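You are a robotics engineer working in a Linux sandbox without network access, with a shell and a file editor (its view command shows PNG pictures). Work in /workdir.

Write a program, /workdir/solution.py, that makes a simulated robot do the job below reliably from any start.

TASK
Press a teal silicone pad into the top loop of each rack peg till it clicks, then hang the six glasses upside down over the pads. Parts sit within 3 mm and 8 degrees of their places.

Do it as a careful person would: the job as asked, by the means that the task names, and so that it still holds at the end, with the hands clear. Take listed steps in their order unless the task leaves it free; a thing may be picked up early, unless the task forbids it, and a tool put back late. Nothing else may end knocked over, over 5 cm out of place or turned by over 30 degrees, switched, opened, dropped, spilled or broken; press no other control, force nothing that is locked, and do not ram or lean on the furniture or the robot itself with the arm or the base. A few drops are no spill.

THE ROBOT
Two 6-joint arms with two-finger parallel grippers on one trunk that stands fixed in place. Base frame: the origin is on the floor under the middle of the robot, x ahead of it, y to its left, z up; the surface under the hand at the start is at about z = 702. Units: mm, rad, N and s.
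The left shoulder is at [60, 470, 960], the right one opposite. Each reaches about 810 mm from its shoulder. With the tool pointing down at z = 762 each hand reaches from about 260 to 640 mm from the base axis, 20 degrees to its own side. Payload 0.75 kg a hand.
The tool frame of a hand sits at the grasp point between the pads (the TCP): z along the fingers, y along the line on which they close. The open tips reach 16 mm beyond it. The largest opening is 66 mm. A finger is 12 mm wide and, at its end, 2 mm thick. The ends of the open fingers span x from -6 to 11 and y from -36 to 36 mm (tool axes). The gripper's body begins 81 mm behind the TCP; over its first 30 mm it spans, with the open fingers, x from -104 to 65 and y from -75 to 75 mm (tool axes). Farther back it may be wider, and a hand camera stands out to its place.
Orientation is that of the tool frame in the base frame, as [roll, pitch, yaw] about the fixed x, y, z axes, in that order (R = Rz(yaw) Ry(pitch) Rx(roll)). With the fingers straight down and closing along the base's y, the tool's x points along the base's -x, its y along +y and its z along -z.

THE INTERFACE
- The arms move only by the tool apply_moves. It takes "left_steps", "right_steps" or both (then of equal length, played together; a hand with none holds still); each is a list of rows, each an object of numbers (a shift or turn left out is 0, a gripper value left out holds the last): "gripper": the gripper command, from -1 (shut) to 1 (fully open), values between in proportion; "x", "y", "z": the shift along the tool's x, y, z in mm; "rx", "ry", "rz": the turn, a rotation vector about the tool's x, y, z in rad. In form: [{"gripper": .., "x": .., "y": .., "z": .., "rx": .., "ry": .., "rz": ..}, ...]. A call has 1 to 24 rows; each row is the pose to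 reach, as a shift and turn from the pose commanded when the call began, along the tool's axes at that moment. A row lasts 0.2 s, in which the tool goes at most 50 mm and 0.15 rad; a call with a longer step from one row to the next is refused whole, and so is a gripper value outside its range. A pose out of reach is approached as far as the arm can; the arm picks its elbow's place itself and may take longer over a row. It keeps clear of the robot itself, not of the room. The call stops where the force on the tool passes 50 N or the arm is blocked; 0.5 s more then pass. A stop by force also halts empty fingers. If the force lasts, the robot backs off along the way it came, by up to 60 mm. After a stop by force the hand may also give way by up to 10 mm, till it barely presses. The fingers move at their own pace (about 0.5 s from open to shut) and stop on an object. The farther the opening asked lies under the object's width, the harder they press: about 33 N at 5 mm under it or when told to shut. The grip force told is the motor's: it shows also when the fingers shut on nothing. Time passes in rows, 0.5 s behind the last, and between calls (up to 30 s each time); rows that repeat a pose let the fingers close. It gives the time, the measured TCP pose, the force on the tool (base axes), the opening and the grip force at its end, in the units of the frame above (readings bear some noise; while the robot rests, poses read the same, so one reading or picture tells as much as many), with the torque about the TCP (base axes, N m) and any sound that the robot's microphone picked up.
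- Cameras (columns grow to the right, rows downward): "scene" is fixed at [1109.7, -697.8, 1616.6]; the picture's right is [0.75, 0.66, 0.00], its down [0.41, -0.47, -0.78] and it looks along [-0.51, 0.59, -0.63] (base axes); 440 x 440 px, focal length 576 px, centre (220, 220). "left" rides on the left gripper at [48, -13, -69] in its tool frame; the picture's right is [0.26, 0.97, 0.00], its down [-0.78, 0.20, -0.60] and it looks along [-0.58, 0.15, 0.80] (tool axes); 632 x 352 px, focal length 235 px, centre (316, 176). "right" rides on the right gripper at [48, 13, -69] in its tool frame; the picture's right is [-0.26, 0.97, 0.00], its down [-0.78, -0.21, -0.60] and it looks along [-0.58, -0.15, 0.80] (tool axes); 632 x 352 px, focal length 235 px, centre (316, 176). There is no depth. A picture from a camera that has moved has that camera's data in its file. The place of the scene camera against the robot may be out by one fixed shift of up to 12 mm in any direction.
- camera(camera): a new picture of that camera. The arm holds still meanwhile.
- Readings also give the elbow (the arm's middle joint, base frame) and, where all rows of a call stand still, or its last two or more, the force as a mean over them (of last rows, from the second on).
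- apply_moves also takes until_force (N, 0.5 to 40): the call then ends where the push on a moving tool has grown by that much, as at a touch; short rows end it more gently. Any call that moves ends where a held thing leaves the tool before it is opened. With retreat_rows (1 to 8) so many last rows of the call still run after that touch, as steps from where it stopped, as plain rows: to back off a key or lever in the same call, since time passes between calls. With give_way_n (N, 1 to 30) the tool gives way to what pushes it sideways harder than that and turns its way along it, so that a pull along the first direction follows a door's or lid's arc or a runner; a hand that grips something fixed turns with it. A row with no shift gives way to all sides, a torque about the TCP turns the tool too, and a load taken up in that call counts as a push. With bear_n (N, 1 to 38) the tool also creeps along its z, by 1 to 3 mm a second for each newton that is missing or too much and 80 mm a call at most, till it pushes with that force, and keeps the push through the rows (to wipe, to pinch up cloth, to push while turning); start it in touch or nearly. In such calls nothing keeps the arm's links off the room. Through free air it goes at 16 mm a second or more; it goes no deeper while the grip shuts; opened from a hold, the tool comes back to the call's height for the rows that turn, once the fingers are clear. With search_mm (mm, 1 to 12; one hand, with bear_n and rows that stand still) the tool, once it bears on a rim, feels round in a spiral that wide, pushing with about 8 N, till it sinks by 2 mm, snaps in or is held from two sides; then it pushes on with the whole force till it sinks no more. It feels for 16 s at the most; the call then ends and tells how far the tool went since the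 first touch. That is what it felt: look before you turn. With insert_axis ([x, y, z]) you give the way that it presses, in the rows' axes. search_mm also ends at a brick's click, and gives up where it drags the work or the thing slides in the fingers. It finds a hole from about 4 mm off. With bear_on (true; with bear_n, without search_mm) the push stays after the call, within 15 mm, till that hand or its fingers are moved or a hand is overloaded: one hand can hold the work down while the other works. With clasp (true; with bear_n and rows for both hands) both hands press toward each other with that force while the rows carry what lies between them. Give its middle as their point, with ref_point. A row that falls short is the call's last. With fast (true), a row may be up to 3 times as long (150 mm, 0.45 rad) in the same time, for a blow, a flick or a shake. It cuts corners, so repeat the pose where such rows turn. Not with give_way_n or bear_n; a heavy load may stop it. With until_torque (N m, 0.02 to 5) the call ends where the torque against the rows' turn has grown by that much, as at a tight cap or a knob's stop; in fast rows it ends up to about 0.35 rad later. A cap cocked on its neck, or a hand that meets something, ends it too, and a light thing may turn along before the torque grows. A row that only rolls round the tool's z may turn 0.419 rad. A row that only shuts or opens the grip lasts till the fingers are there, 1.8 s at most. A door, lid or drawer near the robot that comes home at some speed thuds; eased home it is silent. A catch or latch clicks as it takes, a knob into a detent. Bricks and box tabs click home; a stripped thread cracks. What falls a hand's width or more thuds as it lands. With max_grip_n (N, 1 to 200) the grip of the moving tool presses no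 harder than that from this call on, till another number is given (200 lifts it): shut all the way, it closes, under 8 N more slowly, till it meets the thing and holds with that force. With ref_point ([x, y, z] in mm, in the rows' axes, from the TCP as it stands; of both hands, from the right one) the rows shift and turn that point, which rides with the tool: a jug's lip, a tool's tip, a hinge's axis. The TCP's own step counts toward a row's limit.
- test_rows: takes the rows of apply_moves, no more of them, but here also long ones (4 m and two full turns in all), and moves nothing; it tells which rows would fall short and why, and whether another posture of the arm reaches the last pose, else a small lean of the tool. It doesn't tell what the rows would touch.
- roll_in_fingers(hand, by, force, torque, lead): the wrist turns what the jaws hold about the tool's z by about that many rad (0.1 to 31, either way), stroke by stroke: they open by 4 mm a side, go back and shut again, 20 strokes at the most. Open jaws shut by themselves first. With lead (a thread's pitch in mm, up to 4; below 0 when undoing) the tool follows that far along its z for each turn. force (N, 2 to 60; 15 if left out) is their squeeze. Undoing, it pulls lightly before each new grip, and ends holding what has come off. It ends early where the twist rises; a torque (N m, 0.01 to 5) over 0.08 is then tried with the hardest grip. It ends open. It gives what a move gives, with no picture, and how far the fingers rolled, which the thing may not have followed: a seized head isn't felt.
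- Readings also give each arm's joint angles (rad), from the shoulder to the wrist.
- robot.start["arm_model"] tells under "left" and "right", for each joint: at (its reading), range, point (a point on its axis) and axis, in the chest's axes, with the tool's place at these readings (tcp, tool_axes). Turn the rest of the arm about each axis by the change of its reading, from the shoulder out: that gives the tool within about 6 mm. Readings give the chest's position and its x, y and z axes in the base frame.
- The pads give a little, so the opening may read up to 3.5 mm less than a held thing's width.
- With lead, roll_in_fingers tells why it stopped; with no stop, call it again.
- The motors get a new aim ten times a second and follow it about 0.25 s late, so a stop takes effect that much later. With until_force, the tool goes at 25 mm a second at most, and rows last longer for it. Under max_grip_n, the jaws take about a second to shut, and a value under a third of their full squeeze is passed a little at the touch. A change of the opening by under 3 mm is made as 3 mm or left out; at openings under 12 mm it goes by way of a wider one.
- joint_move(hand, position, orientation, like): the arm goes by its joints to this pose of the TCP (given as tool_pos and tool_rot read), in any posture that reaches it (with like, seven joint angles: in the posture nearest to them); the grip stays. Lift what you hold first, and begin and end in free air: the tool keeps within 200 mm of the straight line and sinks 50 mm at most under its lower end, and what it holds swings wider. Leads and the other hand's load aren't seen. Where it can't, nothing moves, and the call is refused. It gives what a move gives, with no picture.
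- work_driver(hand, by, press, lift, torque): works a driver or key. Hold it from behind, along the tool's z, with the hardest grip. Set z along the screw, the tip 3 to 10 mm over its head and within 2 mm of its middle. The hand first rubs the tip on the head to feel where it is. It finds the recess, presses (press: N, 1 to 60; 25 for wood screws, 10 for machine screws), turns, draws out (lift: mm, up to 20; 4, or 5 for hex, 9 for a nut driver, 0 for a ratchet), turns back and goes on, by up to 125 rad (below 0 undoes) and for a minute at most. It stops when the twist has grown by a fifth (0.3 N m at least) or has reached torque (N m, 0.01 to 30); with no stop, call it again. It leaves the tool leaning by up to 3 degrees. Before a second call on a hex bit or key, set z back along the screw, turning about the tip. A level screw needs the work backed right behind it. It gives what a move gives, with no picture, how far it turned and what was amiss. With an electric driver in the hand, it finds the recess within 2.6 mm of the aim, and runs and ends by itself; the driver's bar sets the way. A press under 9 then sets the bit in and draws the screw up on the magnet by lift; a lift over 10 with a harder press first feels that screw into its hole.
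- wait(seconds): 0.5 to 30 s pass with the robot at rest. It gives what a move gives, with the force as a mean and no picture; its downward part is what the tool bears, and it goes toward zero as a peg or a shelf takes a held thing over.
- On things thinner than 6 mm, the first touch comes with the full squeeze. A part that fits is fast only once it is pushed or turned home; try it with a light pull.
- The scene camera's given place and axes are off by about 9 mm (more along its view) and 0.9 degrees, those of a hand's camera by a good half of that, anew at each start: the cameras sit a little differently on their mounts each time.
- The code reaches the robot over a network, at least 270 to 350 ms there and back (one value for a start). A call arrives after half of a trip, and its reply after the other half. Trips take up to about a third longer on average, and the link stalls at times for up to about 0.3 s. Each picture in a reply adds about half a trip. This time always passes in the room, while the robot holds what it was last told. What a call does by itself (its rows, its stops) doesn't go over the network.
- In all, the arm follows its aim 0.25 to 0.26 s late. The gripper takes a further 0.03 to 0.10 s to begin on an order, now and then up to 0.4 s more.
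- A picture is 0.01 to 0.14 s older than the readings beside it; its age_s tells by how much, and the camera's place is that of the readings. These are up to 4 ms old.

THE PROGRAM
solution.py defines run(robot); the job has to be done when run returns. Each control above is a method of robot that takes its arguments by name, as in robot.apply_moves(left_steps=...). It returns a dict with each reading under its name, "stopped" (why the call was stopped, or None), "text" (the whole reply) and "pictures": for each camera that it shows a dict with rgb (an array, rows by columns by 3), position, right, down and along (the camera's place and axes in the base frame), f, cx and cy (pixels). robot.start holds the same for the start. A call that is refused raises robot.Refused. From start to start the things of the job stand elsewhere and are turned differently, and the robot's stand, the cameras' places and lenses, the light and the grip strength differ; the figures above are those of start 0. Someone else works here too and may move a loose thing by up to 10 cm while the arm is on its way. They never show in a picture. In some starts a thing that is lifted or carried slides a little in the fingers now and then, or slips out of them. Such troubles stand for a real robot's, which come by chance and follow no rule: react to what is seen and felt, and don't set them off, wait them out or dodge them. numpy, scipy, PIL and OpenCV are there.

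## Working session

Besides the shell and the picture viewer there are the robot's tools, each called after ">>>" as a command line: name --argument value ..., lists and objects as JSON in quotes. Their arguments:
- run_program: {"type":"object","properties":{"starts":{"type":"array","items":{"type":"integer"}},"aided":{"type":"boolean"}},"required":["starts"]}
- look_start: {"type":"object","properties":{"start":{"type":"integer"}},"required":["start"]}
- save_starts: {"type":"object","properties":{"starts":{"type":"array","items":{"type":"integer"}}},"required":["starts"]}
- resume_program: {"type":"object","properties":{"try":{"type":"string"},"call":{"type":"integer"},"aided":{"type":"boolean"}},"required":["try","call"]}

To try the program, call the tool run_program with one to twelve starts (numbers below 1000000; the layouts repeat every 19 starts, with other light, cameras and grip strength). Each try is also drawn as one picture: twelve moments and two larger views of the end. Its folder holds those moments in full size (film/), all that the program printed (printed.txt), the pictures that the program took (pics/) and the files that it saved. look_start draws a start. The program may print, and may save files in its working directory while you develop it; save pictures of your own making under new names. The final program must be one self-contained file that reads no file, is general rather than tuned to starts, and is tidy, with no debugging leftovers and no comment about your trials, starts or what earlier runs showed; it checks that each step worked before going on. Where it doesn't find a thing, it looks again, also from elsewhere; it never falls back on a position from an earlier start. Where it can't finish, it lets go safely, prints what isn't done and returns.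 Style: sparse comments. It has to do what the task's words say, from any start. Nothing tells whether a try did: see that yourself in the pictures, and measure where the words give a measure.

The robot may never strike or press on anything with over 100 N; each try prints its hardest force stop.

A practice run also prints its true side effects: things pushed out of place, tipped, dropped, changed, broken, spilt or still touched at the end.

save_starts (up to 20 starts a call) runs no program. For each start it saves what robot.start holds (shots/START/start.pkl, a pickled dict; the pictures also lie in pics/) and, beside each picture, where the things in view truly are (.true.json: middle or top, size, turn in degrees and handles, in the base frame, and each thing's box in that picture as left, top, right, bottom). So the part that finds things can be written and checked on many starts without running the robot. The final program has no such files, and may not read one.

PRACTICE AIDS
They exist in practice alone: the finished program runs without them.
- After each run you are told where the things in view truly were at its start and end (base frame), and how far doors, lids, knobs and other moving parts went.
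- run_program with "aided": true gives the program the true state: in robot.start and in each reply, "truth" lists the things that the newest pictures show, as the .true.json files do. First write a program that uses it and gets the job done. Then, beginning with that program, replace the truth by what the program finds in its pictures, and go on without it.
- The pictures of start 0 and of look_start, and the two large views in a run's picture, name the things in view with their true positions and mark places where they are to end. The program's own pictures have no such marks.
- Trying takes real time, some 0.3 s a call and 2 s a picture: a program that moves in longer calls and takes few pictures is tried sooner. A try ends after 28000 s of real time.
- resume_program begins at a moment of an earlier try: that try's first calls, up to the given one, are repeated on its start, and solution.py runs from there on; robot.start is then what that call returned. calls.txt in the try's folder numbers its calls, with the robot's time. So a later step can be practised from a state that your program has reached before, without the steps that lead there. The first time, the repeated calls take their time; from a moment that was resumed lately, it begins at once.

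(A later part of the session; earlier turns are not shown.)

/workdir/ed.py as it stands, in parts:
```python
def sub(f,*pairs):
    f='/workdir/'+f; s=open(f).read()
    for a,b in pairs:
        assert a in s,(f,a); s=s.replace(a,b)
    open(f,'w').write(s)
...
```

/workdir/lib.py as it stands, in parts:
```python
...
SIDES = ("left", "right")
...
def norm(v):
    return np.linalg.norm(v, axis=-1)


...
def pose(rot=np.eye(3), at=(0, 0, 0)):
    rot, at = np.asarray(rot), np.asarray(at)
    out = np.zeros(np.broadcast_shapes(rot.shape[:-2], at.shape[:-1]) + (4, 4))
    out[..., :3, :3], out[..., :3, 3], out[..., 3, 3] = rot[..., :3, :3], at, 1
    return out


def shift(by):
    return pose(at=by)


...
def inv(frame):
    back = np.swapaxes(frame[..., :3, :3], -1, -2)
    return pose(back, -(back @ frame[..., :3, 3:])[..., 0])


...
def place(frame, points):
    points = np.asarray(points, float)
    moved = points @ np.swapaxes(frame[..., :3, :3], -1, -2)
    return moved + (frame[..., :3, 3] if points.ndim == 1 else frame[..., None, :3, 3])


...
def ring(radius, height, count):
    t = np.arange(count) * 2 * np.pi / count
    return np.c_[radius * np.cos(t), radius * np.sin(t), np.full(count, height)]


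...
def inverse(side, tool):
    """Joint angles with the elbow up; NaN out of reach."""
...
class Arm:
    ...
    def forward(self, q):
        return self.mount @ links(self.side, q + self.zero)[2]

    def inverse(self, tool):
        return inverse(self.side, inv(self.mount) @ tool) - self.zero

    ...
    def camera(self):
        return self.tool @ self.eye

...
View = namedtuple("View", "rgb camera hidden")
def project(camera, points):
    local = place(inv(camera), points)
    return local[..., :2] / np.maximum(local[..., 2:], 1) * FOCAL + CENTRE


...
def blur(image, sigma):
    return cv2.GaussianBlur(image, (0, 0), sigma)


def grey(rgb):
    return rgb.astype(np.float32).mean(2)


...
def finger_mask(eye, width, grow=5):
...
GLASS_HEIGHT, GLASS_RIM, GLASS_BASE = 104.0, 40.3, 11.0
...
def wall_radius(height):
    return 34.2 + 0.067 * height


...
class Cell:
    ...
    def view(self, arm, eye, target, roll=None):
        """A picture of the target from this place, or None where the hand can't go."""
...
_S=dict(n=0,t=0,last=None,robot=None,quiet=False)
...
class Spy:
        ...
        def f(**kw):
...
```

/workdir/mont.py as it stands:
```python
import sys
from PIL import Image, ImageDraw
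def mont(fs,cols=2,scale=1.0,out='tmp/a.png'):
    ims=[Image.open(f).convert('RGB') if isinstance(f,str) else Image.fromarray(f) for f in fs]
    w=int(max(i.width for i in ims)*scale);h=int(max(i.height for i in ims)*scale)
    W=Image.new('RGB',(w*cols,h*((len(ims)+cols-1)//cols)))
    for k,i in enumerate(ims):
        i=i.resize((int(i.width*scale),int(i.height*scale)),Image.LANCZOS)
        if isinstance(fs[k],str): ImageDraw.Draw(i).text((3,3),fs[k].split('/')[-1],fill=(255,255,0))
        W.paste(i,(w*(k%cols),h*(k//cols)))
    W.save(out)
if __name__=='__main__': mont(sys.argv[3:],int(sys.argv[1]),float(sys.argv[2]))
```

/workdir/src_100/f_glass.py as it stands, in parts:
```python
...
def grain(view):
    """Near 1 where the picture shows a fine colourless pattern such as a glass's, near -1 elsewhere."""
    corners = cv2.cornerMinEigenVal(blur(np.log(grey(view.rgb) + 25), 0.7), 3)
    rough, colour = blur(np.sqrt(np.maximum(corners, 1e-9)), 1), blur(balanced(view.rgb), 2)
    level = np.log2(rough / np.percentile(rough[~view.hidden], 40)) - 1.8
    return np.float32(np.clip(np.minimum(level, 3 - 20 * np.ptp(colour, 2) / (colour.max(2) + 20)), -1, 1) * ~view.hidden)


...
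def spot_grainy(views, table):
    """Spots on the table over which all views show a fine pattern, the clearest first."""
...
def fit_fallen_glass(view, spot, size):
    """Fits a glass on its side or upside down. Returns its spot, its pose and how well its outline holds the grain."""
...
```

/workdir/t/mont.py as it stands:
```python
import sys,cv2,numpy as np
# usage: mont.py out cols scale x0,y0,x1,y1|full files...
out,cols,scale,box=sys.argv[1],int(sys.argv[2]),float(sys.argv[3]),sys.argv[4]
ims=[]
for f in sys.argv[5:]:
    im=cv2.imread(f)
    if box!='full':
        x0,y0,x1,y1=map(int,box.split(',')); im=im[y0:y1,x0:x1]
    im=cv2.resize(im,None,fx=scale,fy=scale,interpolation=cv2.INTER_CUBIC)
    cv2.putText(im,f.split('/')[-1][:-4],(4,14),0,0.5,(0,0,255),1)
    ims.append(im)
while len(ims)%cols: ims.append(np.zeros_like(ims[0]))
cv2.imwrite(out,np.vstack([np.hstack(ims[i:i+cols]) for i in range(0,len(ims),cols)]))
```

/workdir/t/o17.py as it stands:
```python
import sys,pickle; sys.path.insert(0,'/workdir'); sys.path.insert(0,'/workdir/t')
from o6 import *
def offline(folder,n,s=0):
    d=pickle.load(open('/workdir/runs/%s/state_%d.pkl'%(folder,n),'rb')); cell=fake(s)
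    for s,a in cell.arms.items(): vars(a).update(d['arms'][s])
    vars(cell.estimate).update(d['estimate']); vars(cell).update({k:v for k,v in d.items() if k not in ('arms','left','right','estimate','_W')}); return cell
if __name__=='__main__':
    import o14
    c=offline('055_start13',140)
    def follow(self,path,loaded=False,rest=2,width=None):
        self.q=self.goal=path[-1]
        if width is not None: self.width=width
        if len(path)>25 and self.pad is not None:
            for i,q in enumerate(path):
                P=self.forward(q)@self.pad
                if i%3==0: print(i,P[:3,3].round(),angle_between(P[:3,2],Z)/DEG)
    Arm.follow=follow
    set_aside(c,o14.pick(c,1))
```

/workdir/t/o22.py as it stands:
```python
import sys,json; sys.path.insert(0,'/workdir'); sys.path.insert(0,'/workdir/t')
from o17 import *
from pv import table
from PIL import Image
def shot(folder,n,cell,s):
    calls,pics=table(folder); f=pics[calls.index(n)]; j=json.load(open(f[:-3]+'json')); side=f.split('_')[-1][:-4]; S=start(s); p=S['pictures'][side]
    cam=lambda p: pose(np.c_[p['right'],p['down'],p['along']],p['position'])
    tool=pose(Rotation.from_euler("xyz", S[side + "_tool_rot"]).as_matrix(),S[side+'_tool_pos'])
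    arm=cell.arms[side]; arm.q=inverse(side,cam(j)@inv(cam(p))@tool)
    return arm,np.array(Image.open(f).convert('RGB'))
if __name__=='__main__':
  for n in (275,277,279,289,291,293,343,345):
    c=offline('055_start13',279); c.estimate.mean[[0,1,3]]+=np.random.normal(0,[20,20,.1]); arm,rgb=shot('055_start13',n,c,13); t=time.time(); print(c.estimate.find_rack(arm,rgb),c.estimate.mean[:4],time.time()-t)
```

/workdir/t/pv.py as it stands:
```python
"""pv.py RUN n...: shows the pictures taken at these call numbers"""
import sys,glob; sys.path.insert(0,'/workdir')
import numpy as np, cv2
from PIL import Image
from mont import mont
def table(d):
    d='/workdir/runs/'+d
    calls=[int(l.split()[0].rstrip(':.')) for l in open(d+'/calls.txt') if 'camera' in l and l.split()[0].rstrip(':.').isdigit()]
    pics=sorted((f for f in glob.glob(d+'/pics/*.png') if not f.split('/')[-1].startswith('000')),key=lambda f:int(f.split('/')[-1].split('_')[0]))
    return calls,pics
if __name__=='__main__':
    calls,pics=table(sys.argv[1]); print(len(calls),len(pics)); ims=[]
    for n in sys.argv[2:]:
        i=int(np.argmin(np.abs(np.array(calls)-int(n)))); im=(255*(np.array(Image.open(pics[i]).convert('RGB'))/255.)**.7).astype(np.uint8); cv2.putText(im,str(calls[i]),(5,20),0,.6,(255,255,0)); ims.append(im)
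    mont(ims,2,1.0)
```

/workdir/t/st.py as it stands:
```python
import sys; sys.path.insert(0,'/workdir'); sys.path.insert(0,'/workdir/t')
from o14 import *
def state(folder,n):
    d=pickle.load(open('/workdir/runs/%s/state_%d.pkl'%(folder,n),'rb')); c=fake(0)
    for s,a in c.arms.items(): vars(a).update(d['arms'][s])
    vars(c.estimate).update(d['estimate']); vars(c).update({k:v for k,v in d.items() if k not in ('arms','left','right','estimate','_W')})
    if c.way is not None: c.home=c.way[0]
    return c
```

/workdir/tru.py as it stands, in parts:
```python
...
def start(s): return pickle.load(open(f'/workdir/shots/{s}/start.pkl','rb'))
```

View /tmp/m.png

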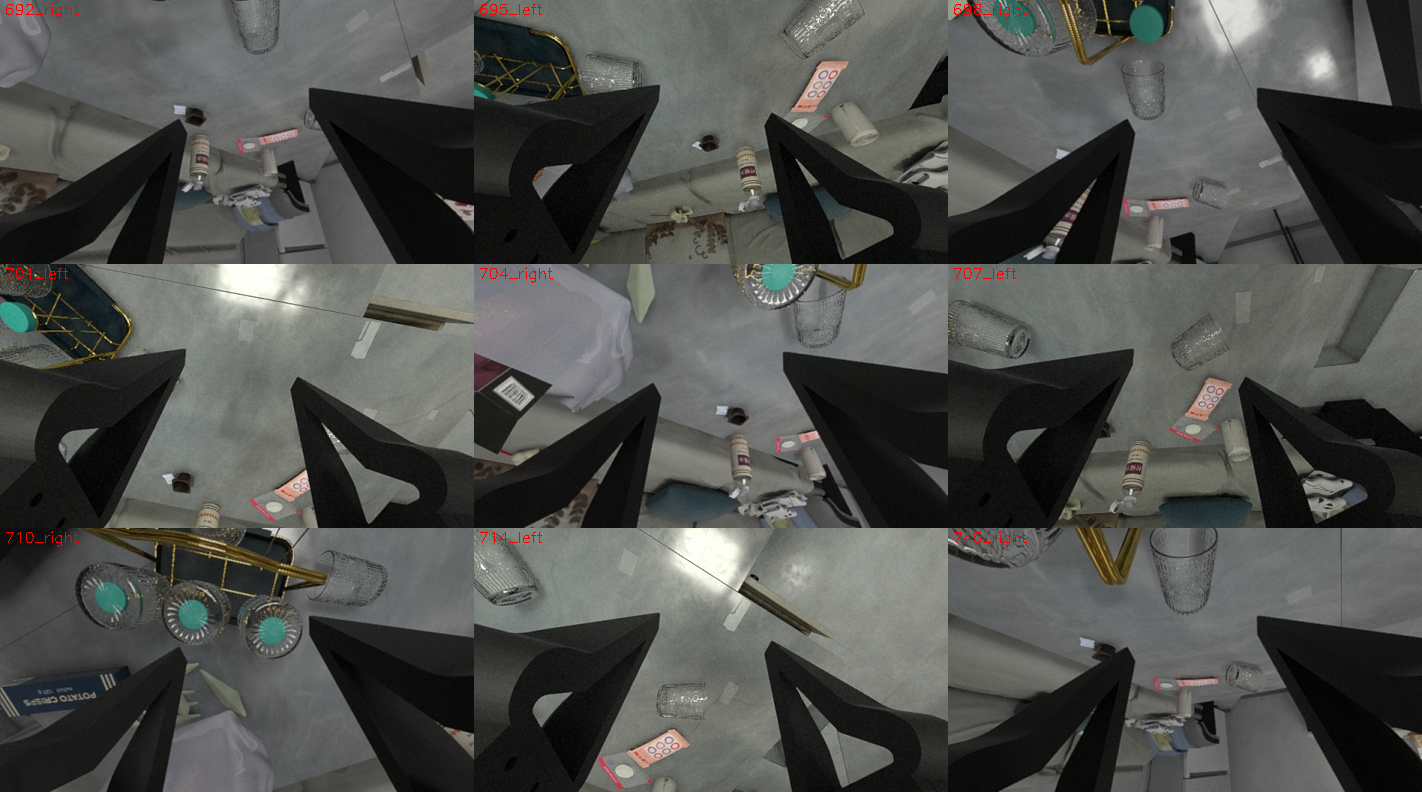

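```bash
cd /workdir && grep -al " lying \|grainy" runs/*/log.txt | xargs -I{} sh -c 'echo {} $(grep -ac " lying " {})' | tr '\n' ';'; echo; grep -ah " lying " runs/*/log.txt | python -c "
import sys,re
for l in sys.stdin:
    v=[[float(x) for x in m.split()] for m in re.findall(r'\[([^\]]*)\]',l)]
    try: b=max(v,key=lambda f:f[-1]); print(l.split()[0],[round(x) for x in b[:3]],b[-1],end=' | ')
    except: pass
"; ls t | tr '\n' ' '; grep -l "grain" t/*.py; sed -n 1,60p src/c_image.py
```

```text
runs/065_start5/log.txt 27;runs/066_start5/log.txt 7;runs/068_start18/log.txt 4;runs/099_start101/log.txt 53;runs/099_start102/log.txt 4;runs/099_start9/log.txt 13;
227 [-42, -6, 140] 0.84 | 228 [-8, 6, -32] 0.88 | 229 [0, 0, -32] 0.87 | 232 [-22, -3, 170] 0.86 | 233 [0, 0, 170] 0.85 | 236 [-23, 5, 153] 0.9 | 237 [-1, 0, 152] 0.91 | 291 [-22, -3, 169] 0.81 | 292 [0, 0, 168] 0.85 | 295 [-23, 6, 153] 0.9 | 296 [0, 0, 153] 0.89 | 351 [-26, 9, 150] 0.87 | 352 [1, 0, 150] 0.87 | 355 [-22, 7, 169] 0.91 | 356 [1, 0, 170] 0.9 | 408 [-28, 14, 171] 0.98 | 409 [0, 0, 171] 0.97 | 412 [-25, -1, 151] 0.84 | 413 [0, 0, 151] 0.85 | 472 [-28, 8, 150] 0.92 | 473 [0, 0, 150] 0.92 | 476 [-28, 14, 171] 0.98 | 477 [0, 1, 171] 0.99 | 526 [-28, 7, 150] 0.87 | 527 [0, 1, 150] 0.89 | 530 [-28, -6, 170] 0.94 | 531 [0, 0, 170] 0.94 | 185 [2, 1, 152] 0.92 | 187 [1, 1, 169] 0.9 | 199 [1, 0, 153] 0.94 | 201 [1, 0, 170] 0.99 | 213 [1, 2, 153] 1.03 | 226 [0, 2, 153] 1.0 | 239 [-1, 0, 151] 1.03 | 583 [259, 91, 33] 1.18 | 584 [260, 91, 127] 1.18 | 903 [259, 90, -36] 1.2 | 904 [259, 89, -35] 1.2 | 489 [378, 172, -91] 0.98 | 490 [379, 172, -93] 0.99 | 797 [435, 368, 60] 1.1 | 798 [435, 368, 60] 1.1 | 801 [378, 172, -92] 1.01 | 802 [377, 172, -93] 1.01 | 871 [436, 368, 60] 1.1 | 872 [436, 368, 59] 1.1 | 963 [435,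 368, 60] 1.09 | 964 [436, 368, 59] 1.1 | 967 [253, 290, -126] 0.94 | 968 [253, 290, -126] 0.95 | 1030 [257, 288, 60] 0.88 | 1031 [254, 290, -125] 1.0 | 1032 [254, 290, -125] 0.99 | 1117 [376, 373, -88] 1.05 | 1118 [376, 374, -88] 1.04 | 1122 [770, -388, 135] 0.14 | 1126 [764, 604, -24] 0.04 | 1187 [754, -401, 167] 0.11 | 1191 [766, 606, -22] 0.01 | 1283 [338, 477, -87] 1.0 | 1284 [338, 477, -87] 1.01 | 1288 [768, -392, 148] 0.12 | 1292 [765, 603, -26] 0.02 | 1353 [750, -399, 142] 0.06 | 1357 [766, 605, -23] 0.05 | 1445 [752, -401, 168] 0.14 | 1449 [767, 608, -24] 0.05 | 1503 [765, -394, 148] 0.09 | 1507 [765, 607, -23] 0.03 | 1563 [753, -402, 167] 0.13 | 1567 [767, 607, -23] 0.03 | 1623 [750, -401, 166] 0.09 | 1627 [766, 608, -24] 0.02 | 1683 [751, -401, 167] 0.1 | 1687 [765, 605, -24] 0.05 | 1826 [753, -401, 166] 0.07 | 1830 [766, 606, -26] 0.05 | 1882 [751, -400, 167] 0.07 | 1886 [765, 606, -22] 0.02 | 1953 [751, -405, 162] 0.1 | 1957 [765, 605, -20] 0.03 | 2011 [750, -401, 167] 0.08 | 2015 [765, 603, -21] 0.01 | 2069 [750, -401, 167] 0.12 | 2073 [767, 606, -23] 0.02 | 2127 [749, -403, 162] 0.13 | 2131 [767, 605, -26] 0.06 | 2185 [754, -402, 167] 0.12 | 2189 [766, 606, -25] 0.06 | 2243 [762, -387, -80] 0.1 | 2247 [766, 605, -23] 0.04 | 962 [420, 424, 28] 0.56 | 963 [421, 424, 28] 0.58 | 1024 [353, 454, -42] 0.73 | 1025 [354, 455, -42] 0.72 | 686 [542, -53, -135] 0.4 | 739 [543, -53, -136] 0.36 | 792 [541, -53, -134] 0.44 | 845 [542, -52, -134] 0.41 | 849 [686, 338, 112] 0.26 | 903 [541, -53, -135] 0.4 | 1057 [644, 37, -123] 0.58 | 1058 [643, 38, -123] 0.6 | 1061 [686, 338, 112] 0.18 | 1130 [685, 339, 113] 0.17 | 1183 [686, 338, 112] 0.21 | 1236 [685, 338, 111] 0.17 | 1289 [686, 338, 112] 0.19 | ba4.py cal.py clutter.py drag.py e1.py e10.py e11.py e2.py e20.py e21.py e22.py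 e23.py e24.py e25.py e26.py e27.py e3.py e30.py e31.py e32.py e33.py e34.py e35.py e36.py e37.py e38.py e4.py e5.py e6.py e7.py e8.py e9.py fin.py foot.py held.py hist.py hung.py hung2.py hung3.py hv.py kv.py lay.py mont.py moved.py nudge.py o1.py o10.py o11.py o12.py o13.py o14.py o15.py o16.py o17.py o18.py o19.py o2.py o20.py o21.py o22.py o23.py o24.py o25.py o26.py o27.py o28.py o29.py o3.py o30.py o31.py o32.py o33.py o4.py o40.py o41.py o42.py o43.py o44.py o45.py o46.py o5.py o6.py o7.py o8.py o9.py offs.py ov.py press.py prof.py pushes.py pv.py st.py tr.py tr2.py t/o29.py
# ---- Pictures

FOCAL, CENTRE = 235.2, np.array([315.5, 175.5])
View = namedtuple("View", "rgb camera hidden")


def project(camera, points):
    local = place(inv(camera), points)
    return local[..., :2] / np.maximum(local[..., 2:], 1) * FOCAL + CENTRE


def rays(camera, pixels):
    flat = (np.asarray(pixels) - CENTRE) / FOCAL
    return unit(np.concatenate([flat, np.ones_like(flat[..., :1])], -1)) @ camera[:3, :3].T


def on_level(camera, pixels, height):
    ray = rays(camera, pixels)
    return camera[:3, 3] + ray * (height - camera[2, 3]) / np.minimum(ray[..., 2:], -1e-3)


def in_view(pixels, border=3):
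    return (np.abs(pixels - CENTRE) < CENTRE - border).all(-1)


def sample(image, pixels):
    where = np.ascontiguousarray(pixels, np.float32).reshape(len(pixels), -1, 2)
    out = cv2.remap(image, where, None, cv2.INTER_LINEAR, borderMode=cv2.BORDER_REPLICATE)
    return out.reshape(pixels.shape[:-1] + image.shape[2:])


def blur(image, sigma):
    return cv2.GaussianBlur(image, (0, 0), sigma)


def grey(rgb):
    return rgb.astype(np.float32).mean(2)


def balanced(rgb):
    image = rgb.astype(np.float32)
    some = image[::4, ::4].reshape(-1, 3)
    cast = np.median(some[some.sum(1) >= np.median(some.sum(1))], 0) + 1
    return image * np.clip(cast.mean() / cast, 0.8, 1.25)


def across(camera, points, tangents):
    """Pixels of points on curves, and the curves' normals in the picture."""
    pixels = project(camera, points)
    return pixels, unit(project(camera, points + 0.5 * tangents) - pixels)[..., ::-1] * [1, -1]


def peak_offset(before, peak, after):
    return 0.5 * (before - after) / np.minimum(before - 2 * peak + after, -1e-9)


def search(scorers, spread, count=1500):
    """Cross-entropy search about zero, one round for each scorer."""
    random = np.random.default_rng(0)
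    mean, cov = np.zeros(len(spread)), spread if np.ndim(spread) == 2 else np.diag(np.square(spread))
```

```bash
cd /workdir && cat t/o29.py; cat runs/099_start9/pics/695_left.json; ls runs/099_start9/pics | sed -n 1,8p; cat t/o14.py | head -40
```

```text
import sys,json,pickle,os; sys.path.insert(0,'/workdir/t'); sys.path.insert(0,'/workdir')
from o22 import *
from mont import mont
def gather():
    S=[]
    for run in ('058_start5','058_start10','058_start7','059_start5'):
        K=kept('/workdir/runs/'+run)
        for k in K:
            if k['tag'] in('survey','lying'):
                G=[t for t in k['truth'] if 'emboss' in t['name']]
                S.append(dict(run=run,n=k['n'],view=k['view'],size=k['size'],table=k.get('table',S and S[0]['table']),lying=[place(k['W'],t['centre']) for t in G if 30<t['tilt']<150],up=[place(k['W'],t['centre']) for t in G if t['tilt']<30],rack=k.get('rack',S and S[0]['rack']),tag=k['tag']))
    c=offline('063_start0',506); calls,pics=table('063_start0')
    for n in calls:
        if 510<n<548 or 790<n<830:
            arm,rgb=shot('063_start0',n,c,0); S.append(dict(run='063_start0',n=n,view=(rgb,arm.camera,finger_mask(arm.eye,66)),size=c.size,table=c.table,lying=[np.array([505,644,740.])],up=[np.array(p+[750.]) for p in ([552,226],[695,385],[758,224])],rack=c.rack,tag='survey'))
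    pickle.dump(S,open('/workdir/tmp/lying.pkl','wb'))
if not os.path.exists('/workdir/tmp/lying.pkl'): gather()
S=pickle.load(open('/workdir/tmp/lying.pkl','rb'))
def grain(rgb):
    soft=blur(np.log(grey(rgb)+25),0.7)
    r=np.sqrt(np.maximum(cv2.cornerMinEigenVal(soft,3,ksize=3),0))
    r=blur(r,1)
    return np.clip(np.log2(r/np.median(r))-1.5,-1,1)
if __name__=='__main__':
    ims=[]
    L=[s for s in S if s['tag']=='lying'][:2]+[s for s in S if (s['run'],s['n']) in(('058_start5',184),('058_start10',180),('058_start7',198),('063_start0',514))]
    for s in L:
        rgb=s['view'][0]; ims+=[rgb,np.uint8(127+127*grain(rgb))[...,None].repeat(3,2)]
    mont(ims,4,.6)
{"position": [468.7, 232.9, 1095.5], "right": [0.5136, 0.858, 0.0069], "down": [0.5483, -0.3343, 0.7666], "along": [0.66, -0.39, -0.6421], "f": 235.2, "cx": 316.0, "cy": 176.0, "age_s": 0.043}000_left.json
000_left.png
000_right.json
000_right.png
000_scene.json
000_scene.png
003_left.json
003_left.png
"""kinematic dry run of the whole job; collects travel problems"""
import sys,time,pickle,copy; sys.path.insert(0,'/workdir'); sys.path.insert(0,'/workdir/t')
from o6 import *
lib._S['quiet']=True
def follow(self,path,loaded=False,rest=2,width=None):
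    self.q=self.goal=path[-1]
    if width is not None: self.width=width
Arm.follow=follow
probs=[]
def travel(self,arm,tool,width=None):
    if self.at_work not in (arm.side,None):
        idle,self.at_work=self.arms[self.at_work],None; self.travel(idle,rest_pose(idle))
    self.at_work=arm.side
    for a in self.arms.values(): a.robot=None
    probs.append((copy.deepcopy(self),arm.side,tool,width)); arm.follow([arm.inverse(tool)],width=width)
def pick(c,i):
    spot=c.pads.pop(i); arm,grip=pad_grip(c,shift(spot)); c.travel(arm,shift(60*Z)@grip,52); arm.line(grip)
    arm.pad=inv(arm.tool)@pose(turn(2,heading_of(arm.tool[:3,1])-np.pi/2),spot); arm.width=31; arm.rise(60); return arm
def pickg(c,i):
    arm,spot=c.left,c.glasses.pop(i); tools,lean=rim_grips(c,spot); grip=c.choose_low(arm,tools,30,50*lean)
    c.travel(arm,shift(60*Z)@grip,OPEN); arm.glass=inv(grip)@shift(spot); arm.width=4; return arm
if __name__=='__main__':
  Cell.travel=travel
  for s in range(19):
    c=fake(s); out=[]
    try:
      while True:
        c.way=plan_slide(c)
        pads=[i for i,p in enumerate(c.pads) if not pad_can_stay(c.way,p)]; pads.sort(key=lambda i: norm(c.pads[i]-SHOULDER['right']))
        gl=[i for i,p in enumerate(c.glasses) if in_the_way(c.way,p,60)]
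        if gl: set_aside(c,pickg(c,gl[0])); out.append('G')
        elif pads: set_aside(c,pick(c,pads[0])); out.append('p%d,%d'%tuple(c.pads[-1][:2]))
        else: break
      c.estimate.put(c.way[-1]); c.right.q=c.right.inverse(rest_pose(c.right))
      while c.pads:
        arm=pick(c,0); out.append('%d'%(angle_between(arm.tool[:3,2],-Z)/DEG+.5))
        if arm is c.left or angle_between(arm.tool[:3,2],-Z)>20*DEG: set_aside(c,arm); continue
        peg=len(c.padded); tool=c.choose_low(arm,c.rack@shift(c.seat(peg))@turn(2,SPINS)@inv(arm.pad),46); c.travel(arm,shift(60*Z)@tool); arm.pad=None; arm.width=46; c.padded.add(peg)
      while c.glasses:
        arm=pickg(c,np.argmin(nearest(c.glasses,SHOULDER['left'])))
```

```bash
cd /workdir && cat t/o22.py | head -30; ls runs/099_start9/pics | grep -c true; for r in 099_start9 099_start101 099_start102; do echo $r; ./L $r | grep -a "survey\|FAILED\|raise\|pull\|grainy" | cut -c1-150 | head -40; done
```

```text
import sys,json; sys.path.insert(0,'/workdir'); sys.path.insert(0,'/workdir/t')
from o17 import *
from pv import table
from PIL import Image
def shot(folder,n,cell,s):
    calls,pics=table(folder); f=pics[calls.index(n)]; j=json.load(open(f[:-3]+'json')); side=f.split('_')[-1][:-4]; S=start(s); p=S['pictures'][side]
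    cam=lambda p: pose(np.c_[p['right'],p['down'],p['along']],p['position'])
    tool=pose(Rotation.from_euler("xyz", S[side + "_tool_rot"]).as_matrix(),S[side+'_tool_pos'])
    arm=cell.arms[side]; arm.q=inverse(side,cam(j)@inv(cam(p))@tool)
    return arm,np.array(Image.open(f).convert('RGB'))
if __name__=='__main__':
  for n in (275,277,279,289,291,293,343,345):
    c=offline('055_start13',279); c.estimate.mean[[0,1,3]]+=np.random.normal(0,[20,20,.1]); arm,rgb=shot('055_start13',n,c,13); t=time.time(); print(c.estimate.find_rack(arm,rgb),c.estimate.mean[:4],time.time()-t)
0
099_start9
68 155 survey 19 pads [[406.0, -119.0], [400.0, -207.0], [374.0, -301.0], [387.0, -371.0], [461.0, -387.0], [195.0, -438.0]] glasses [[638.0, 40.0], [
145 325 survey 6 pads [[462.0, -388.0], [258.0, -139.0], [260.0, -71.0], [260.0, -10.0], [197.0, -436.0], [268.0, -402.0]] glasses [[402.0, -24.0], [4
388 824 FAILED a glass catches on the way to its pad
557 1208 FAILED the left arm was stopped in row 5 (left hand): the held thing left the tool; the commanded pose is now the measured one
607 1316 grainy [[450.0, -250.0, 0.35], [340.0, -180.0, 0.23], [630.0, 40.0, 0.16], [710.0, 310.0, 0.11]]
607 1316 survey 18 pads [] glasses [[640.0, 40.0]]
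627 1364 FAILED the left arm was stopped in row 5 (left hand): the held thing left the tool; the commanded pose is now the measured one
682 1488 grainy [[470.0, -230.0, 0.46], [340.0, -180.0, 0.37], [570.0, -30.0, 0.22], [380.0, -340.0, 0.18], [700.0, 350.0, 0.12]]
686 1497 survey 18 pads [] glasses []
691 1512 FAILED a glass wasn't found
735 1603 grainy [[340.0, -180.0, 0.32], [470.0, -230.0, 0.25], [570.0, -20.0, 0.17], [700.0, 330.0, 0.15], [370.0, -340.0, 0.14]]
739 1612 survey 18 pads [] glasses []
744 1628 FAILED a glass wasn't found
788 1718 grainy [[340.0, -190.0, 0.31], [460.0, -230.0, 0.26], [570.0, -30.0, 0.17], [370.0, -340.0, 0.14], [710.0, 310.0, 0.13]]
792 1728 survey 18 pads [] glasses []
797 1743 FAILED a glass wasn't found
841 1833 grainy [[340.0, -190.0, 0.29], [450.0, -260.0, 0.24], [570.0, -20.0, 0.2], [700.0, 340.0, 0.19], [380.0, -340.0, 0.15]]
849 1852 survey 18 pads [] glasses []
855 1872 FAILED a glass wasn't found
899 1962 grainy [[340.0, -180.0, 0.38], [450.0, -250.0, 0.34], [570.0, -30.0, 0.2], [700.0, 350.0, 0.15], [370.0, -330.0, 0.14]]
903 1972 survey 18 pads [] glasses []
908 1987 FAILED a glass wasn't found
1006 2203 grainy [[670.0, -110.0, 0.39], [520.0, -110.0, 0.32], [630.0, -210.0, 0.29], [710.0, 310.0, 0.11]]
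1006 2203 survey 18 pads [] glasses []
1054 2314 grainy [[670.0, -120.0, 0.37], [630.0, -210.0, 0.27], [540.0, -110.0, 0.23], [670.0, 60.0, 0.15], [700.0, 350.0, 0.15]]
1061 2328 survey 18 pads [] glasses []
1086 2383 FAILED a glass wasn't found
1127 2466 grainy [[370.0, -120.0, 0.28], [360.0, -290.0, 0.19], [480.0, -210.0, 0.18], [700.0, 340.0, 0.17]]
1130 2471 survey 18 pads [] glasses []
1136 2491 FAILED a glass wasn't found
1180 2583 grainy [[370.0, -270.0, 0.27], [370.0, -120.0, 0.25], [700.0, 340.0, 0.17], [670.0, 50.0, 0.14]]
1183 2589 survey 18 pads [] glasses []
1189 2609 FAILED a glass wasn't found
1233 2701 grainy [[360.0, -120.0, 0.26], [370.0, -280.0, 0.22], [700.0, 350.0, 0.19]]
1236 2707 survey 18 pads [] glasses []
1242 2726 FAILED a glass wasn't found
1286 2819 grainy [[370.0, -120.0, 0.3], [390.0, -260.0, 0.22], [700.0, 340.0, 0.18], [650.0, 40.0, 0.14]]
1289 2825 survey 18 pads [] glasses []
1295 2844 FAILED a glass wasn't found
1339 2937 grainy [[370.0, -120.0, 0.29], [390.0, -260.0, 0.27], [670.0, 340.0, 0.12]]
099_start101
85 189 survey 25 pads [[452.0, -11.0], [443.0, 89.0], [577.0, -149.0], [545.0, -230.0], [481.0, -213.0], [386.0, -200.0]] glasses [[588.0, 416.0], [43
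198 441 survey 9 pads [[313.0, -28.0], [260.0, 5.0], [269.0, -401.0], [259.0, -127.0], [260.0, -61.0], [285.0, -470.0]] glasses [[430.0, 270.0], [400.
433 907 FAILED the right arm was stopped in row 7 (right hand): the held thing left the tool; the commanded pose is now the measured one
485 1026 grainy [[750.0, 230.0, 0.72], [570.0, 270.0, 0.7], [590.0, 420.0, 0.68], [370.0, 200.0, 0.68], [500.0, 550.0, 0.65], [710.0, -410.0, 0.33], [
490 1035 survey 18 pads [] glasses [[430.0, 271.0], [588.0, 418.0], [566.0, 277.0], [504.0, 559.0], [760.0, 230.0]]
741 1612 FAILED the right arm was stopped in row 17 (right hand): the held thing left the tool; the commanded pose is now the measured one
793 1728 grainy [[420.0, 350.0, 0.73], [370.0, 200.0, 0.68], [460.0, -230.0, 0.57], [400.0, -350.0, 0.46], [320.0, -210.0, 0.43], [720.0, -390.0, 0.37
802 1744 survey 18 pads [] glasses []
808 1767 raise left [60.47 60.47 60.47 60.47 53.54 48.83 47.1 48.67 53.24 60.08]
819 1809 raised 4.1
821 1814 FAILED a glass wasn't found
867 1908 grainy [[430.0, 350.0, 0.69], [400.0, 200.0, 0.55], [400.0, -350.0, 0.46], [310.0, -210.0, 0.45], [480.0, -220.0, 0.45], [420.0, -250.0, 0.45
872 1917 survey 18 pads [] glasses [[401.0, 192.0]]
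906 2002 FAILED the right arm was stopped in row 7 (right hand): the held thing left the tool; the commanded pose is now the measured one
959 2121 grainy [[430.0, 350.0, 0.79], [280.0, 310.0, 0.69], [320.0, -220.0, 0.48], [480.0, -220.0, 0.47], [400.0, -350.0, 0.46], [720.0, -390.0, 0.31
968 2137 survey 18 pads [] glasses []
974 2159 raise left [49.18 49.18 49.18 49.18 38.45 30.32 27.26 30.83 39.26 50.12]
983 2193 raised 4.8
985 2198 FAILED a glass wasn't found
1026 2280 grainy [[440.0, 370.0, 0.73], [280.0, 310.0, 0.54], [450.0, -220.0, 0.53], [310.0, -210.0, 0.49], [400.0, -340.0, 0.45], [710.0, -410.0, 0.3
1032 2289 survey 18 pads [] glasses [[430.0, 368.0]]
1065 2380 FAILED the right arm was stopped in row 1 (right hand): the held thing left the tool; the commanded pose is now the measured one
1114 2487 grainy [[380.0, 390.0, 0.79], [470.0, -230.0, 0.47], [320.0, -210.0, 0.47], [400.0, -350.0, 0.44], [710.0, -410.0, 0.35], [730.0, 600.0, 0.2
1126 2513 survey 18 pads [] glasses []
1132 2533 raise left [49.18 49.18 49.18 49.18 38.45 30.32 27.26 30.83 39.26 50.12]
1141 2567 raised 4.1
1143 2572 FAILED a glass wasn't found
1184 2649 grainy [[370.0, 370.0, 0.74], [320.0, -220.0, 0.47], [420.0, -250.0, 0.45], [400.0, -350.0, 0.41], [710.0, -410.0, 0.38], [730.0, 610.0, 0.3
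1191 2663 survey 18 pads [] glasses [[365.0, 370.0]]
1225 2755 FAILED the right arm was stopped in row 19 (right hand): the held thing left the tool; the commanded pose is now the measured one
1280 2877 grainy [[340.0, 500.0, 0.76], [470.0, -230.0, 0.51], [310.0, -220.0, 0.48], [400.0, -350.0, 0.44], [710.0, -410.0, 0.42], [730.0, 600.0, 0.2
1292 2903 survey 18 pads [] glasses []
1298 2924 raise left [49.18 49.18 49.18 49.18 38.45 30.32 27.26 30.83 39.26 50.12]
1307 2958 raised 5.3
1309 2963 FAILED a glass wasn't found
1350 3040 grainy [[340.0, 480.0, 0.71], [470.0, -230.0, 0.47], [320.0, -210.0, 0.46], [390.0, -350.0, 0.43], [710.0, -410.0, 0.4], [730.0, 600.0, 0.3]
1357 3054 survey 18 pads [] glasses [[338.0, 476.0]]
1390 3144 FAILED the right arm was stopped in row 18 (right hand): the held thing left the tool; the commanded pose is now the measured one
1442 3259 grainy [[480.0, -220.0, 0.53], [400.0, -350.0, 0.46], [320.0, -210.0, 0.46], [710.0, -410.0, 0.36], [730.0, 600.0, 0.3]]
1449 3274 survey 18 pads [] glasses []
099_start102
84 196 survey 25 pads [[542.0, -318.0], [438.0, -159.0], [550.0, -385.0], [445.0, -237.0], [460.0, -297.0], [287.0, -167.0]] glasses [[384.0, 210.0], 
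92 214 FAILED a pad has moved
123 279 survey 12 pads [[460.0, -297.0], [551.0, -385.0], [543.0, -318.0], [438.0, -159.0], [445.0, -237.0], [250.0, -259.0]] glasses [[653.0, 252.0],
201 454 survey 9 pads [[291.0, -380.0], [543.0, -318.0], [260.0, -6.0], [260.0, -324.0], [550.0, -385.0], [262.0, -71.0]] glasses [[384.0, 210.0], [47
798 1720 FAILED the right arm was stopped in row 14 (right hand): the held thing left the tool; the commanded pose is now the measured one
809 1745 survey 3 pads [] glasses [[616.0, 133.0], [394.0, 415.0]]
912 1983 FAILED the right arm was stopped in row 20 (right hand): the held thing left the tool; the commanded pose is now the measured one
959 2083 grainy [[440.0, -220.0, 0.42], [350.0, -310.0, 0.37], [330.0, -150.0, 0.31], [400.0, -110.0, 0.3], [390.0, 410.0, 0.29]]
963 2088 survey 18 pads [] glasses []
968 2108 raise left [60.47 60.47 60.47 60.47 53.54 48.83 47.1 48.67 53.24 60.08]
976 2141 raised 0.0
978 2145 FAILED a glass wasn't found
1020 2231 grainy [[430.0, -250.0, 0.43], [330.0, -170.0, 0.33], [340.0, 470.0, 0.32], [670.0, -430.0, 0.12]]
1025 2240 survey 18 pads [] glasses []
1030 2259 raise left [49.18 49.18 49.18 49.18 38.45 30.32 27.26 30.83 39.26 50.12]
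1039 2296 raised 3.4
1041 2302 FAILED a glass wasn't found
1051 2321 survey 3 pads [] glasses [[341.0, 450.0]]
```

```bash
cd /workdir && cat > t/views.py <<'E'
from st import *
import json,glob,os
from PIL import Image
S0=pickle.load(open('/workdir/shots/0/start.pkl','rb'))
cam=lambda p: pose(np.c_[p['right'],p['down'],p['along']],p['position'])
def picmap(run):
    d='/workdir/runs/'+run
    calls=[int(l.split()[0]) for l in open(d+'/calls.txt') if 'camera' in l]
    pics=sorted([p for p in glob.glob(d+'/pics/*.png') if not os.path.basename(p).startswith('000')],key=lambda p:int(os.path.basename(p).split('_')[0]))
    return dict(zip(calls[::-1],pics[::-1]))
def states(run): return sorted(int(f.split('_')[-1][:-4]) for f in glob.glob('/workdir/runs/%s/state_*.pkl'%run))
def views(run,c,a,b):
    out=[]
    for n,f in sorted(picmap(run).items()):
        side=f.split('_')[-1][:-4]
        if not a<=n<=b or side=='scene': continue
        j=json.load(open(f[:-3]+'json')); p=S0['pictures'][side]
        tool=pose(Rotation.from_euler("xyz", S0[side + "_tool_rot"]).as_matrix(),S0[side+'_tool_pos'])
        arm=c.arms[side]; q=inverse(side,cam(j)@inv(cam(p))@tool)
        if np.isnan(q).any(): continue
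        out.append((n,side,View(np.array(Image.open(f).convert('RGB')),arm.forward(q)@arm.eye,finger_mask(arm.eye,66))))
    return out
E
cat > t/o50.py <<'E'
from views import *
def hull(view,glass,size,grow=0):
    outline=size*np.vstack([ring(wall_radius(h)+grow,h,24) for h in (-grow,GLASS_HEIGHT+grow)])
    if place(inv(view.camera)@glass,outline)[:,2].min()<30: return np.zeros(view.rgb.shape[:2],bool)
    return cv2.fillConvexPoly(np.zeros(view.rgb.shape[:2],np.uint8),cv2.convexHull(np.int32(project(inv(glass)@view.camera,outline))),1)>0
def feats(v):
    g=np.log(grey(v.rgb)+25); F=[]
    for s,k in((.7,3),(1.2,5)):
        F.append(blur(np.sqrt(np.maximum(cv2.cornerMinEigenVal(blur(g,s),k),1e-9)),1))
    F.append(np.sqrt(blur((blur(g,.8)-blur(g,1.8))**2,2.)))
    return F
if __name__=='__main__':
  for d in sorted(glob.glob('/workdir/runs/09[49]*')):
    run=os.path.basename(d); ns=states(run)
    if not ns: continue
    c=state(run,ns[0]); A={s:([],[]) for s in SIDES}
    for n,side,v in views(run,c,18,ns[0]):
        near=[g for g in c.glasses if norm((g-v.camera[:3,3])[:2])<330]
        if not near: continue
        F=np.dstack(feats(v)); base=np.percentile(F[~v.hidden],40,axis=0)
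        ins=np.any([hull(v,shift(g),c.size,-2) for g in near],0)&~v.hidden
        out=np.any([hull(v,shift(g),c.size,45) for g in near],0)&~np.any([hull(v,shift(g),c.size,10) for g in c.glasses],0)&~cv2.dilate(np.uint8(v.hidden),np.ones((9,9))).astype(bool)
        G=np.log2(np.dstack([F/base,F[...,[0,2]]*1000]))
        A[side][0].append(G[ins]); A[side][1].append(G[out])
    for s in SIDES:
        if A[s][0] and len(np.vstack(A[s][0])):
            i,o=np.vstack(A[s][0]),np.vstack(A[s][1])
            print('%-13s %-5s'%(run,s),' | '.join('%4.1f %4.1f ;%4.1f %4.1f'%(*np.percentile(o[:,k],[30,60]),*np.percentile(i[:,k],[20,50])) for k in range(5)))
E
python build.py; cd t; python o50.py
```

```text
094_start13   left  -0.4 -0.0 ; 0.5  1.3 | -0.4 -0.0 ; 0.6  1.3 | -0.4 -0.1 ; 0.8  1.6 |  2.8  3.2 ; 3.8  4.5 |  2.8  3.0 ; 4.0  4.8
094_start13   right -0.4  0.0 ; 2.7  3.6 | -0.4  0.1 ; 2.1  3.0 | -0.8 -0.2 ; 2.6  3.5 |  1.9  2.3 ; 5.0  5.9 |  2.0  2.4 ; 5.3  6.2
094_start14   left  -0.5  0.1 ; 2.6  3.7 | -0.5  0.2 ; 2.0  2.9 | -0.8  0.0 ; 2.6  3.5 |  1.8  2.4 ; 4.9  5.9 |  1.8  2.6 ; 5.2  6.1
094_start14   right -0.7  0.2 ; 2.4  3.1 | -0.7  0.3 ; 1.7  2.6 | -1.1  0.4 ; 2.1  3.1 |  1.7  2.5 ; 4.7  5.4 |  1.8  3.1 ; 5.0  6.0
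094_start2    left  -0.4  0.1 ; 1.6  2.7 | -0.4  0.2 ; 1.4  2.2 | -0.6  0.0 ; 1.9  2.8 |  2.2  2.8 ; 4.3  5.4 |  2.2  2.8 ; 4.8  5.6
094_start2    right -0.5  0.3 ; 2.2  3.2 | -0.5  0.5 ; 1.6  2.6 | -0.7  0.3 ; 1.9  2.9 |  1.6  2.4 ; 4.2  5.2 |  1.9  2.9 ; 4.7  5.5
094_start20   left  -0.5  0.0 ; 1.6  2.5 | -0.5  0.1 ; 1.3  2.0 | -0.7 -0.0 ; 1.6  2.5 |  1.8  2.3 ; 4.0  4.9 |  1.8  2.5 ; 4.4  5.2
094_start20   right -0.4  0.3 ; 2.0  2.8 | -0.4  0.4 ; 1.4  2.2 | -0.6  0.5 ; 1.6  2.5 |  1.7  2.4 ; 4.1  4.9 |  2.0  3.0 ; 4.3  5.2
094_start25   left  -0.4  0.1 ; 1.9  2.8 | -0.5  0.1 ; 1.5  2.2 | -0.6 -0.0 ; 2.0  2.8 |  1.8  2.2 ; 4.1  5.0 |  1.8  2.4 ; 4.5  5.3
094_start25   right -0.3  0.2 ; 1.8  2.5 | -0.3  0.2 ; 1.4  2.1 | -0.4  0.2 ; 1.7  2.6 |  2.7  3.1 ; 4.8  5.5 |  2.7  3.3 ; 5.0  5.7
094_start3    left  -0.5  0.0 ; 1.9  2.9 | -0.5  0.1 ; 1.6  2.4 | -0.7 -0.1 ; 2.0  3.0 |  1.8  2.3 ; 4.2  5.2 |  1.8  2.3 ; 4.6  5.4
094_start3    right -0.6 -0.2 ; 1.7  2.5 | -0.7 -0.2 ; 1.2  2.0 | -0.9 -0.4 ; 1.4  2.3 |  1.7  2.1 ; 4.0  4.8 |  1.8  2.2 ; 4.1  5.0
094_start4    left  -0.4  0.2 ; 2.6  3.6 | -0.4  0.3 ; 2.0  2.9 | -0.6  0.1 ; 2.7  3.6 |  1.6  2.2 ; 4.6  5.6 |  1.6  2.3 ; 5.0  5.8
094_start4    right -0.2  0.9 ; 1.8  2.5 | -0.2  1.1 ; 1.4  2.1 | -0.3  2.5 ; 1.6  2.4 |  2.5  3.6 ; 4.5  5.2 |  2.6  5.3 ; 4.6  5.4
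094_start9    left  -0.4  0.0 ; 0.9  1.7 | -0.4  0.1 ; 0.8  1.5 | -0.5 -0.1 ; 1.2  2.0 |  2.9  3.3 ; 4.2  5.0 |  2.8  3.2 ; 4.5  5.3
094_start9    right -0.4  0.1 ; 1.2  2.0 | -0.4  0.2 ; 1.2  1.8 | -0.6 -0.0 ; 1.5  2.2 |  2.3  2.7 ; 3.9  4.6 |  2.3  2.8 ; 4.3  5.1
099_start100  left  -0.4  0.1 ; 1.4  2.3 | -0.4  0.1 ; 1.2  2.0 | -0.6 -0.1 ; 1.7  2.4 |  2.1  2.5 ; 3.8  4.7 |  2.0  2.5 ; 4.2  5.0
099_start100  right -0.5 -0.1 ; 2.4  3.3 | -0.6 -0.1 ; 2.0  2.8 | -1.0 -0.3 ; 2.3  3.2 |  1.9  2.4 ; 4.9  5.7 |  1.9  2.5 ; 5.3  6.1
099_start101  left  -0.5  0.1 ; 2.2  3.0 | -0.5  0.2 ; 1.7  2.4 | -0.7  0.0 ; 2.2  3.0 |  1.5  2.1 ; 4.2  5.0 |  1.6  2.3 ; 4.5  5.3
099_start101  right -0.3  0.2 ; 2.0  2.8 | -0.4  0.2 ; 1.6  2.3 | -0.5  0.3 ; 1.8  2.8 |  2.1  2.7 ; 4.6  5.3 |  2.2  3.0 ; 4.7  5.6
099_start102  left  -0.4  0.0 ; 1.2  2.0 | -0.4  0.0 ; 1.0  1.7 | -0.5 -0.1 ; 1.4  2.2 |  2.5  2.9 ; 4.1  4.9 |  2.4  2.8 ; 4.4  5.2
099_start102  right -0.3  1.0 ; 2.1  2.8 | -0.4  1.4 ; 2.0  2.6 | -0.4  2.5 ; 2.1  3.0 |  1.6  2.9 ; 4.1  4.8 |  1.8  4.9 ; 4.7  5.5
099_start103  left  -0.5 -0.0 ; 1.9  2.8 | -0.5  0.0 ; 1.6  2.3 | -0.7 -0.2 ; 1.8  2.8 |  1.8  2.3 ; 4.3  5.2 |  1.8  2.3 ; 4.7  5.5
099_start103  right -0.4  0.1 ; 1.8  2.5 | -0.4  0.1 ; 1.3  1.9 | -0.5  0.1 ; 1.5  2.3 |  2.3  2.7 ; 4.5  5.2 |  2.3  2.9 ; 4.6  5.3
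099_start105  left  -0.4  0.1 ; 1.4  2.3 | -0.4  0.2 ; 1.1  1.9 | -0.5  0.0 ; 1.5  2.4 |  2.4  2.9 ; 4.1  5.0 |  2.3  2.9 ; 4.5  5.3
099_start105  right -0.4  0.2 ; 2.0  3.0 | -0.5  0.3 ; 1.6  2.4 | -1.0  0.1 ; 1.5  2.5 |  1.7  2.3 ; 4.2  5.1 |  1.9  2.8 ; 4.4  5.4
099_start106  left  -0.5 -0.1 ; 1.9  2.8 | -0.5 -0.0 ; 1.5  2.2 | -0.6 -0.2 ; 2.1  2.9 |  2.2  2.6 ; 4.6  5.5 |  2.2  2.6 ; 5.0  5.7
099_start106  right -0.4  0.3 ; 1.6  2.8 | -0.5  0.3 ; 1.1  1.9 | -0.6  0.5 ; 1.2  2.4 |  1.8  2.6 ; 3.9  5.1 |  2.0  3.2 ; 4.1  5.3
099_start107  left  -0.5  0.1 ; 2.1  3.1 | -0.5  0.1 ; 1.7  2.5 | -0.7 -0.0 ; 2.3  3.2 |  2.1  2.7 ; 4.7  5.6 |  2.1  2.7 ; 5.1  5.9
099_start107  right -0.5  0.2 ; 1.7  2.5 | -0.7  0.2 ; 1.4  2.2 | -0.9  0.3 ; 1.5  2.6 |  2.0  2.7 ; 4.2  5.0 |  2.0  3.2 ; 4.5  5.4
099_start13   left  -0.4 -0.0 ; 0.5  1.3 | -0.4 -0.0 ; 0.6  1.3 | -0.4 -0.1 ; 0.8  1.6 |  2.8  3.2 ; 3.8  4.5 |  2.8  3.0 ; 4.1  4.8
099_start13   right -0.4 -0.0 ; 2.7  3.6 | -0.5  0.1 ; 2.2  3.0 | -0.8 -0.3 ; 2.5  3.4 |  1.9  2.3 ; 5.0  5.9 |  2.0  2.4 ; 5.2  6.1
099_start9    left  -0.4  0.0 ; 0.9  1.7 | -0.4  0.1 ; 0.8  1.5 | -0.5 -0.1 ; 1.2  2.0 |  2.9  3.3 ; 4.2  5.0 |  2.8  3.2 ; 4.5  5.3
099_start9    right -0.4  0.1 ; 1.2  2.0 | -0.4  0.2 ; 1.2  1.9 | -0.6 -0.0 ; 1.5  2.3 |  2.3  2.7 ; 3.9  4.7 |  2.3  2.8 ; 4.3  5.1
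```

```bash
cd /workdir && python - <<'E'
from ed import *
sub('src/f_glass.py',("level = np.log2(rough / np.percentile(rough[~view.hidden], 40)) - 1.8","level = 2 * np.log(rough / np.hypot(np.percentile(rough[~view.hidden], 40), 0.012))"))
E
python build.py; cat > t/o51.py <<'E'
from views import *
lib._S['quiet']=False
for run,n,a,b,closes in (('099_start9',627,632,682,[(686,570,-30)]),('099_start9',797,800,841,[(845,570,-20),(849,700,340)]),('099_start9',1006,1010,1054,[(1057,670,60),(1061,700,350)]),('099_start101',1065,1069,1114,[(1117,380,390),(1122,710,-410),(1126,730,600)]),('099_start102',912,916,959,[(962,390,410)])):
    c=state(run,n); V=views(run,c,a,b); print(run,len(V)); spot_grainy([v[2] for v in V],c.table)
    for k,x,y in closes:
        fit_fallen_glass(views(run,c,k,k)[0][2],np.array([x,y,c.table]),c.size)
E
cd t; python o51.py
```

```text
099_start9 18
  grainy [[700.0, 350.0, 0.71], [470.0, -230.0, 0.64], [570.0, -30.0, 0.61], [340.0, -180.0, 0.54], [380.0, -340.0, 0.42], [790.0, 650.0, 0.11]]
  lying [ 542.39  -52.25 -134.88    0.71] [ 569.28  -24.51 -134.8     0.56] [567.48 -27.4   38.91   0.42] [567.42 -27.34  38.53   0.42] [559.47 -35.34  21.     0.33]
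099_start9 19
  grainy [[700.0, 340.0, 0.74], [570.0, -20.0, 0.6], [340.0, -180.0, 0.59], [460.0, -270.0, 0.46], [380.0, -340.0, 0.35]]
  lying [ 570.36  -23.33 -134.12    0.54] [ 569.77  -22.64 -133.55    0.54] [567.32 -26.37  51.28   0.4 ] [566.75 -26.59  52.47   0.4 ] [559.86 -35.62  15.64   0.32]
  lying [685.61 338.93 112.33   0.79] [681.64 343.22 -64.93   0.71] [681.49 343.32 -65.86   0.71] [684.35 339.2  111.32   0.79] [670.34 337.64  -8.91   0.36]
099_start9 17
  grainy [[700.0, 340.0, 0.72], [670.0, -120.0, 0.67], [670.0, 50.0, 0.63], [520.0, -100.0, 0.45], [190.0, -70.0, 0.14], [790.0, 640.0, 0.12], [190.0, 180.0, 0.11]]
  lying [ 643.74   40.1  -124.64    0.93] [ 643.92   39.89 -124.69    0.93] [642.2   41.08  56.49   0.88] [642.09  41.06  56.56   0.88] [654.51  50.35 -44.68   0.43]
  lying [684.37 338.86 110.78   0.82] [681.38 343.65 -65.58   0.72] [685.39 339.67 112.88   0.8 ] [684.41 338.99 110.79   0.82] [668.25 341.31  -8.35   0.37]
099_start101 18
  grainy [[370.0, 400.0, 0.81], [700.0, -400.0, 0.6], [310.0, -210.0, 0.57], [480.0, -220.0, 0.55], [400.0, -350.0, 0.52], [730.0, 600.0, 0.22], [820.0, -410.0, 0.17]]
  lying [375.34 373.1  -87.99   1.04] [375.32 373.11 -87.95   1.04] [374.26 373.04  83.44   0.99] [374.56 373.05  83.14   0.99] [378.29 386.22 -47.39   0.79]
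  lying [ 750.71 -400.05  165.59    0.36] [ 741.21 -381.18 -143.54    0.3 ] [ 745.45 -395.43  -21.4     0.34] [ 759.15 -385.39  -57.99    0.35] [ 731.92 -403.19    3.74    0.25]
  lying [771.25 605.46 154.23  -0.06] [761.2  601.66 -29.2   -0.07] [766.41 606.95 -21.36  -0.06] [772.66 632.32  23.59  -0.07] [761.26 624.33 -19.8   -0.11]
099_start102 18
  grainy [[390.0, 410.0, 0.67], [430.0, -250.0, 0.48], [330.0, -150.0, 0.42], [350.0, -310.0, 0.41]]
  lying [ 418.09  424.83 -145.44    0.78] [ 420.5   426.02 -143.77    0.79] [419.97 423.67  28.55   0.86] [420.   424.1   29.01   0.86] [406.41 416.81 -44.51   0.7 ]
```

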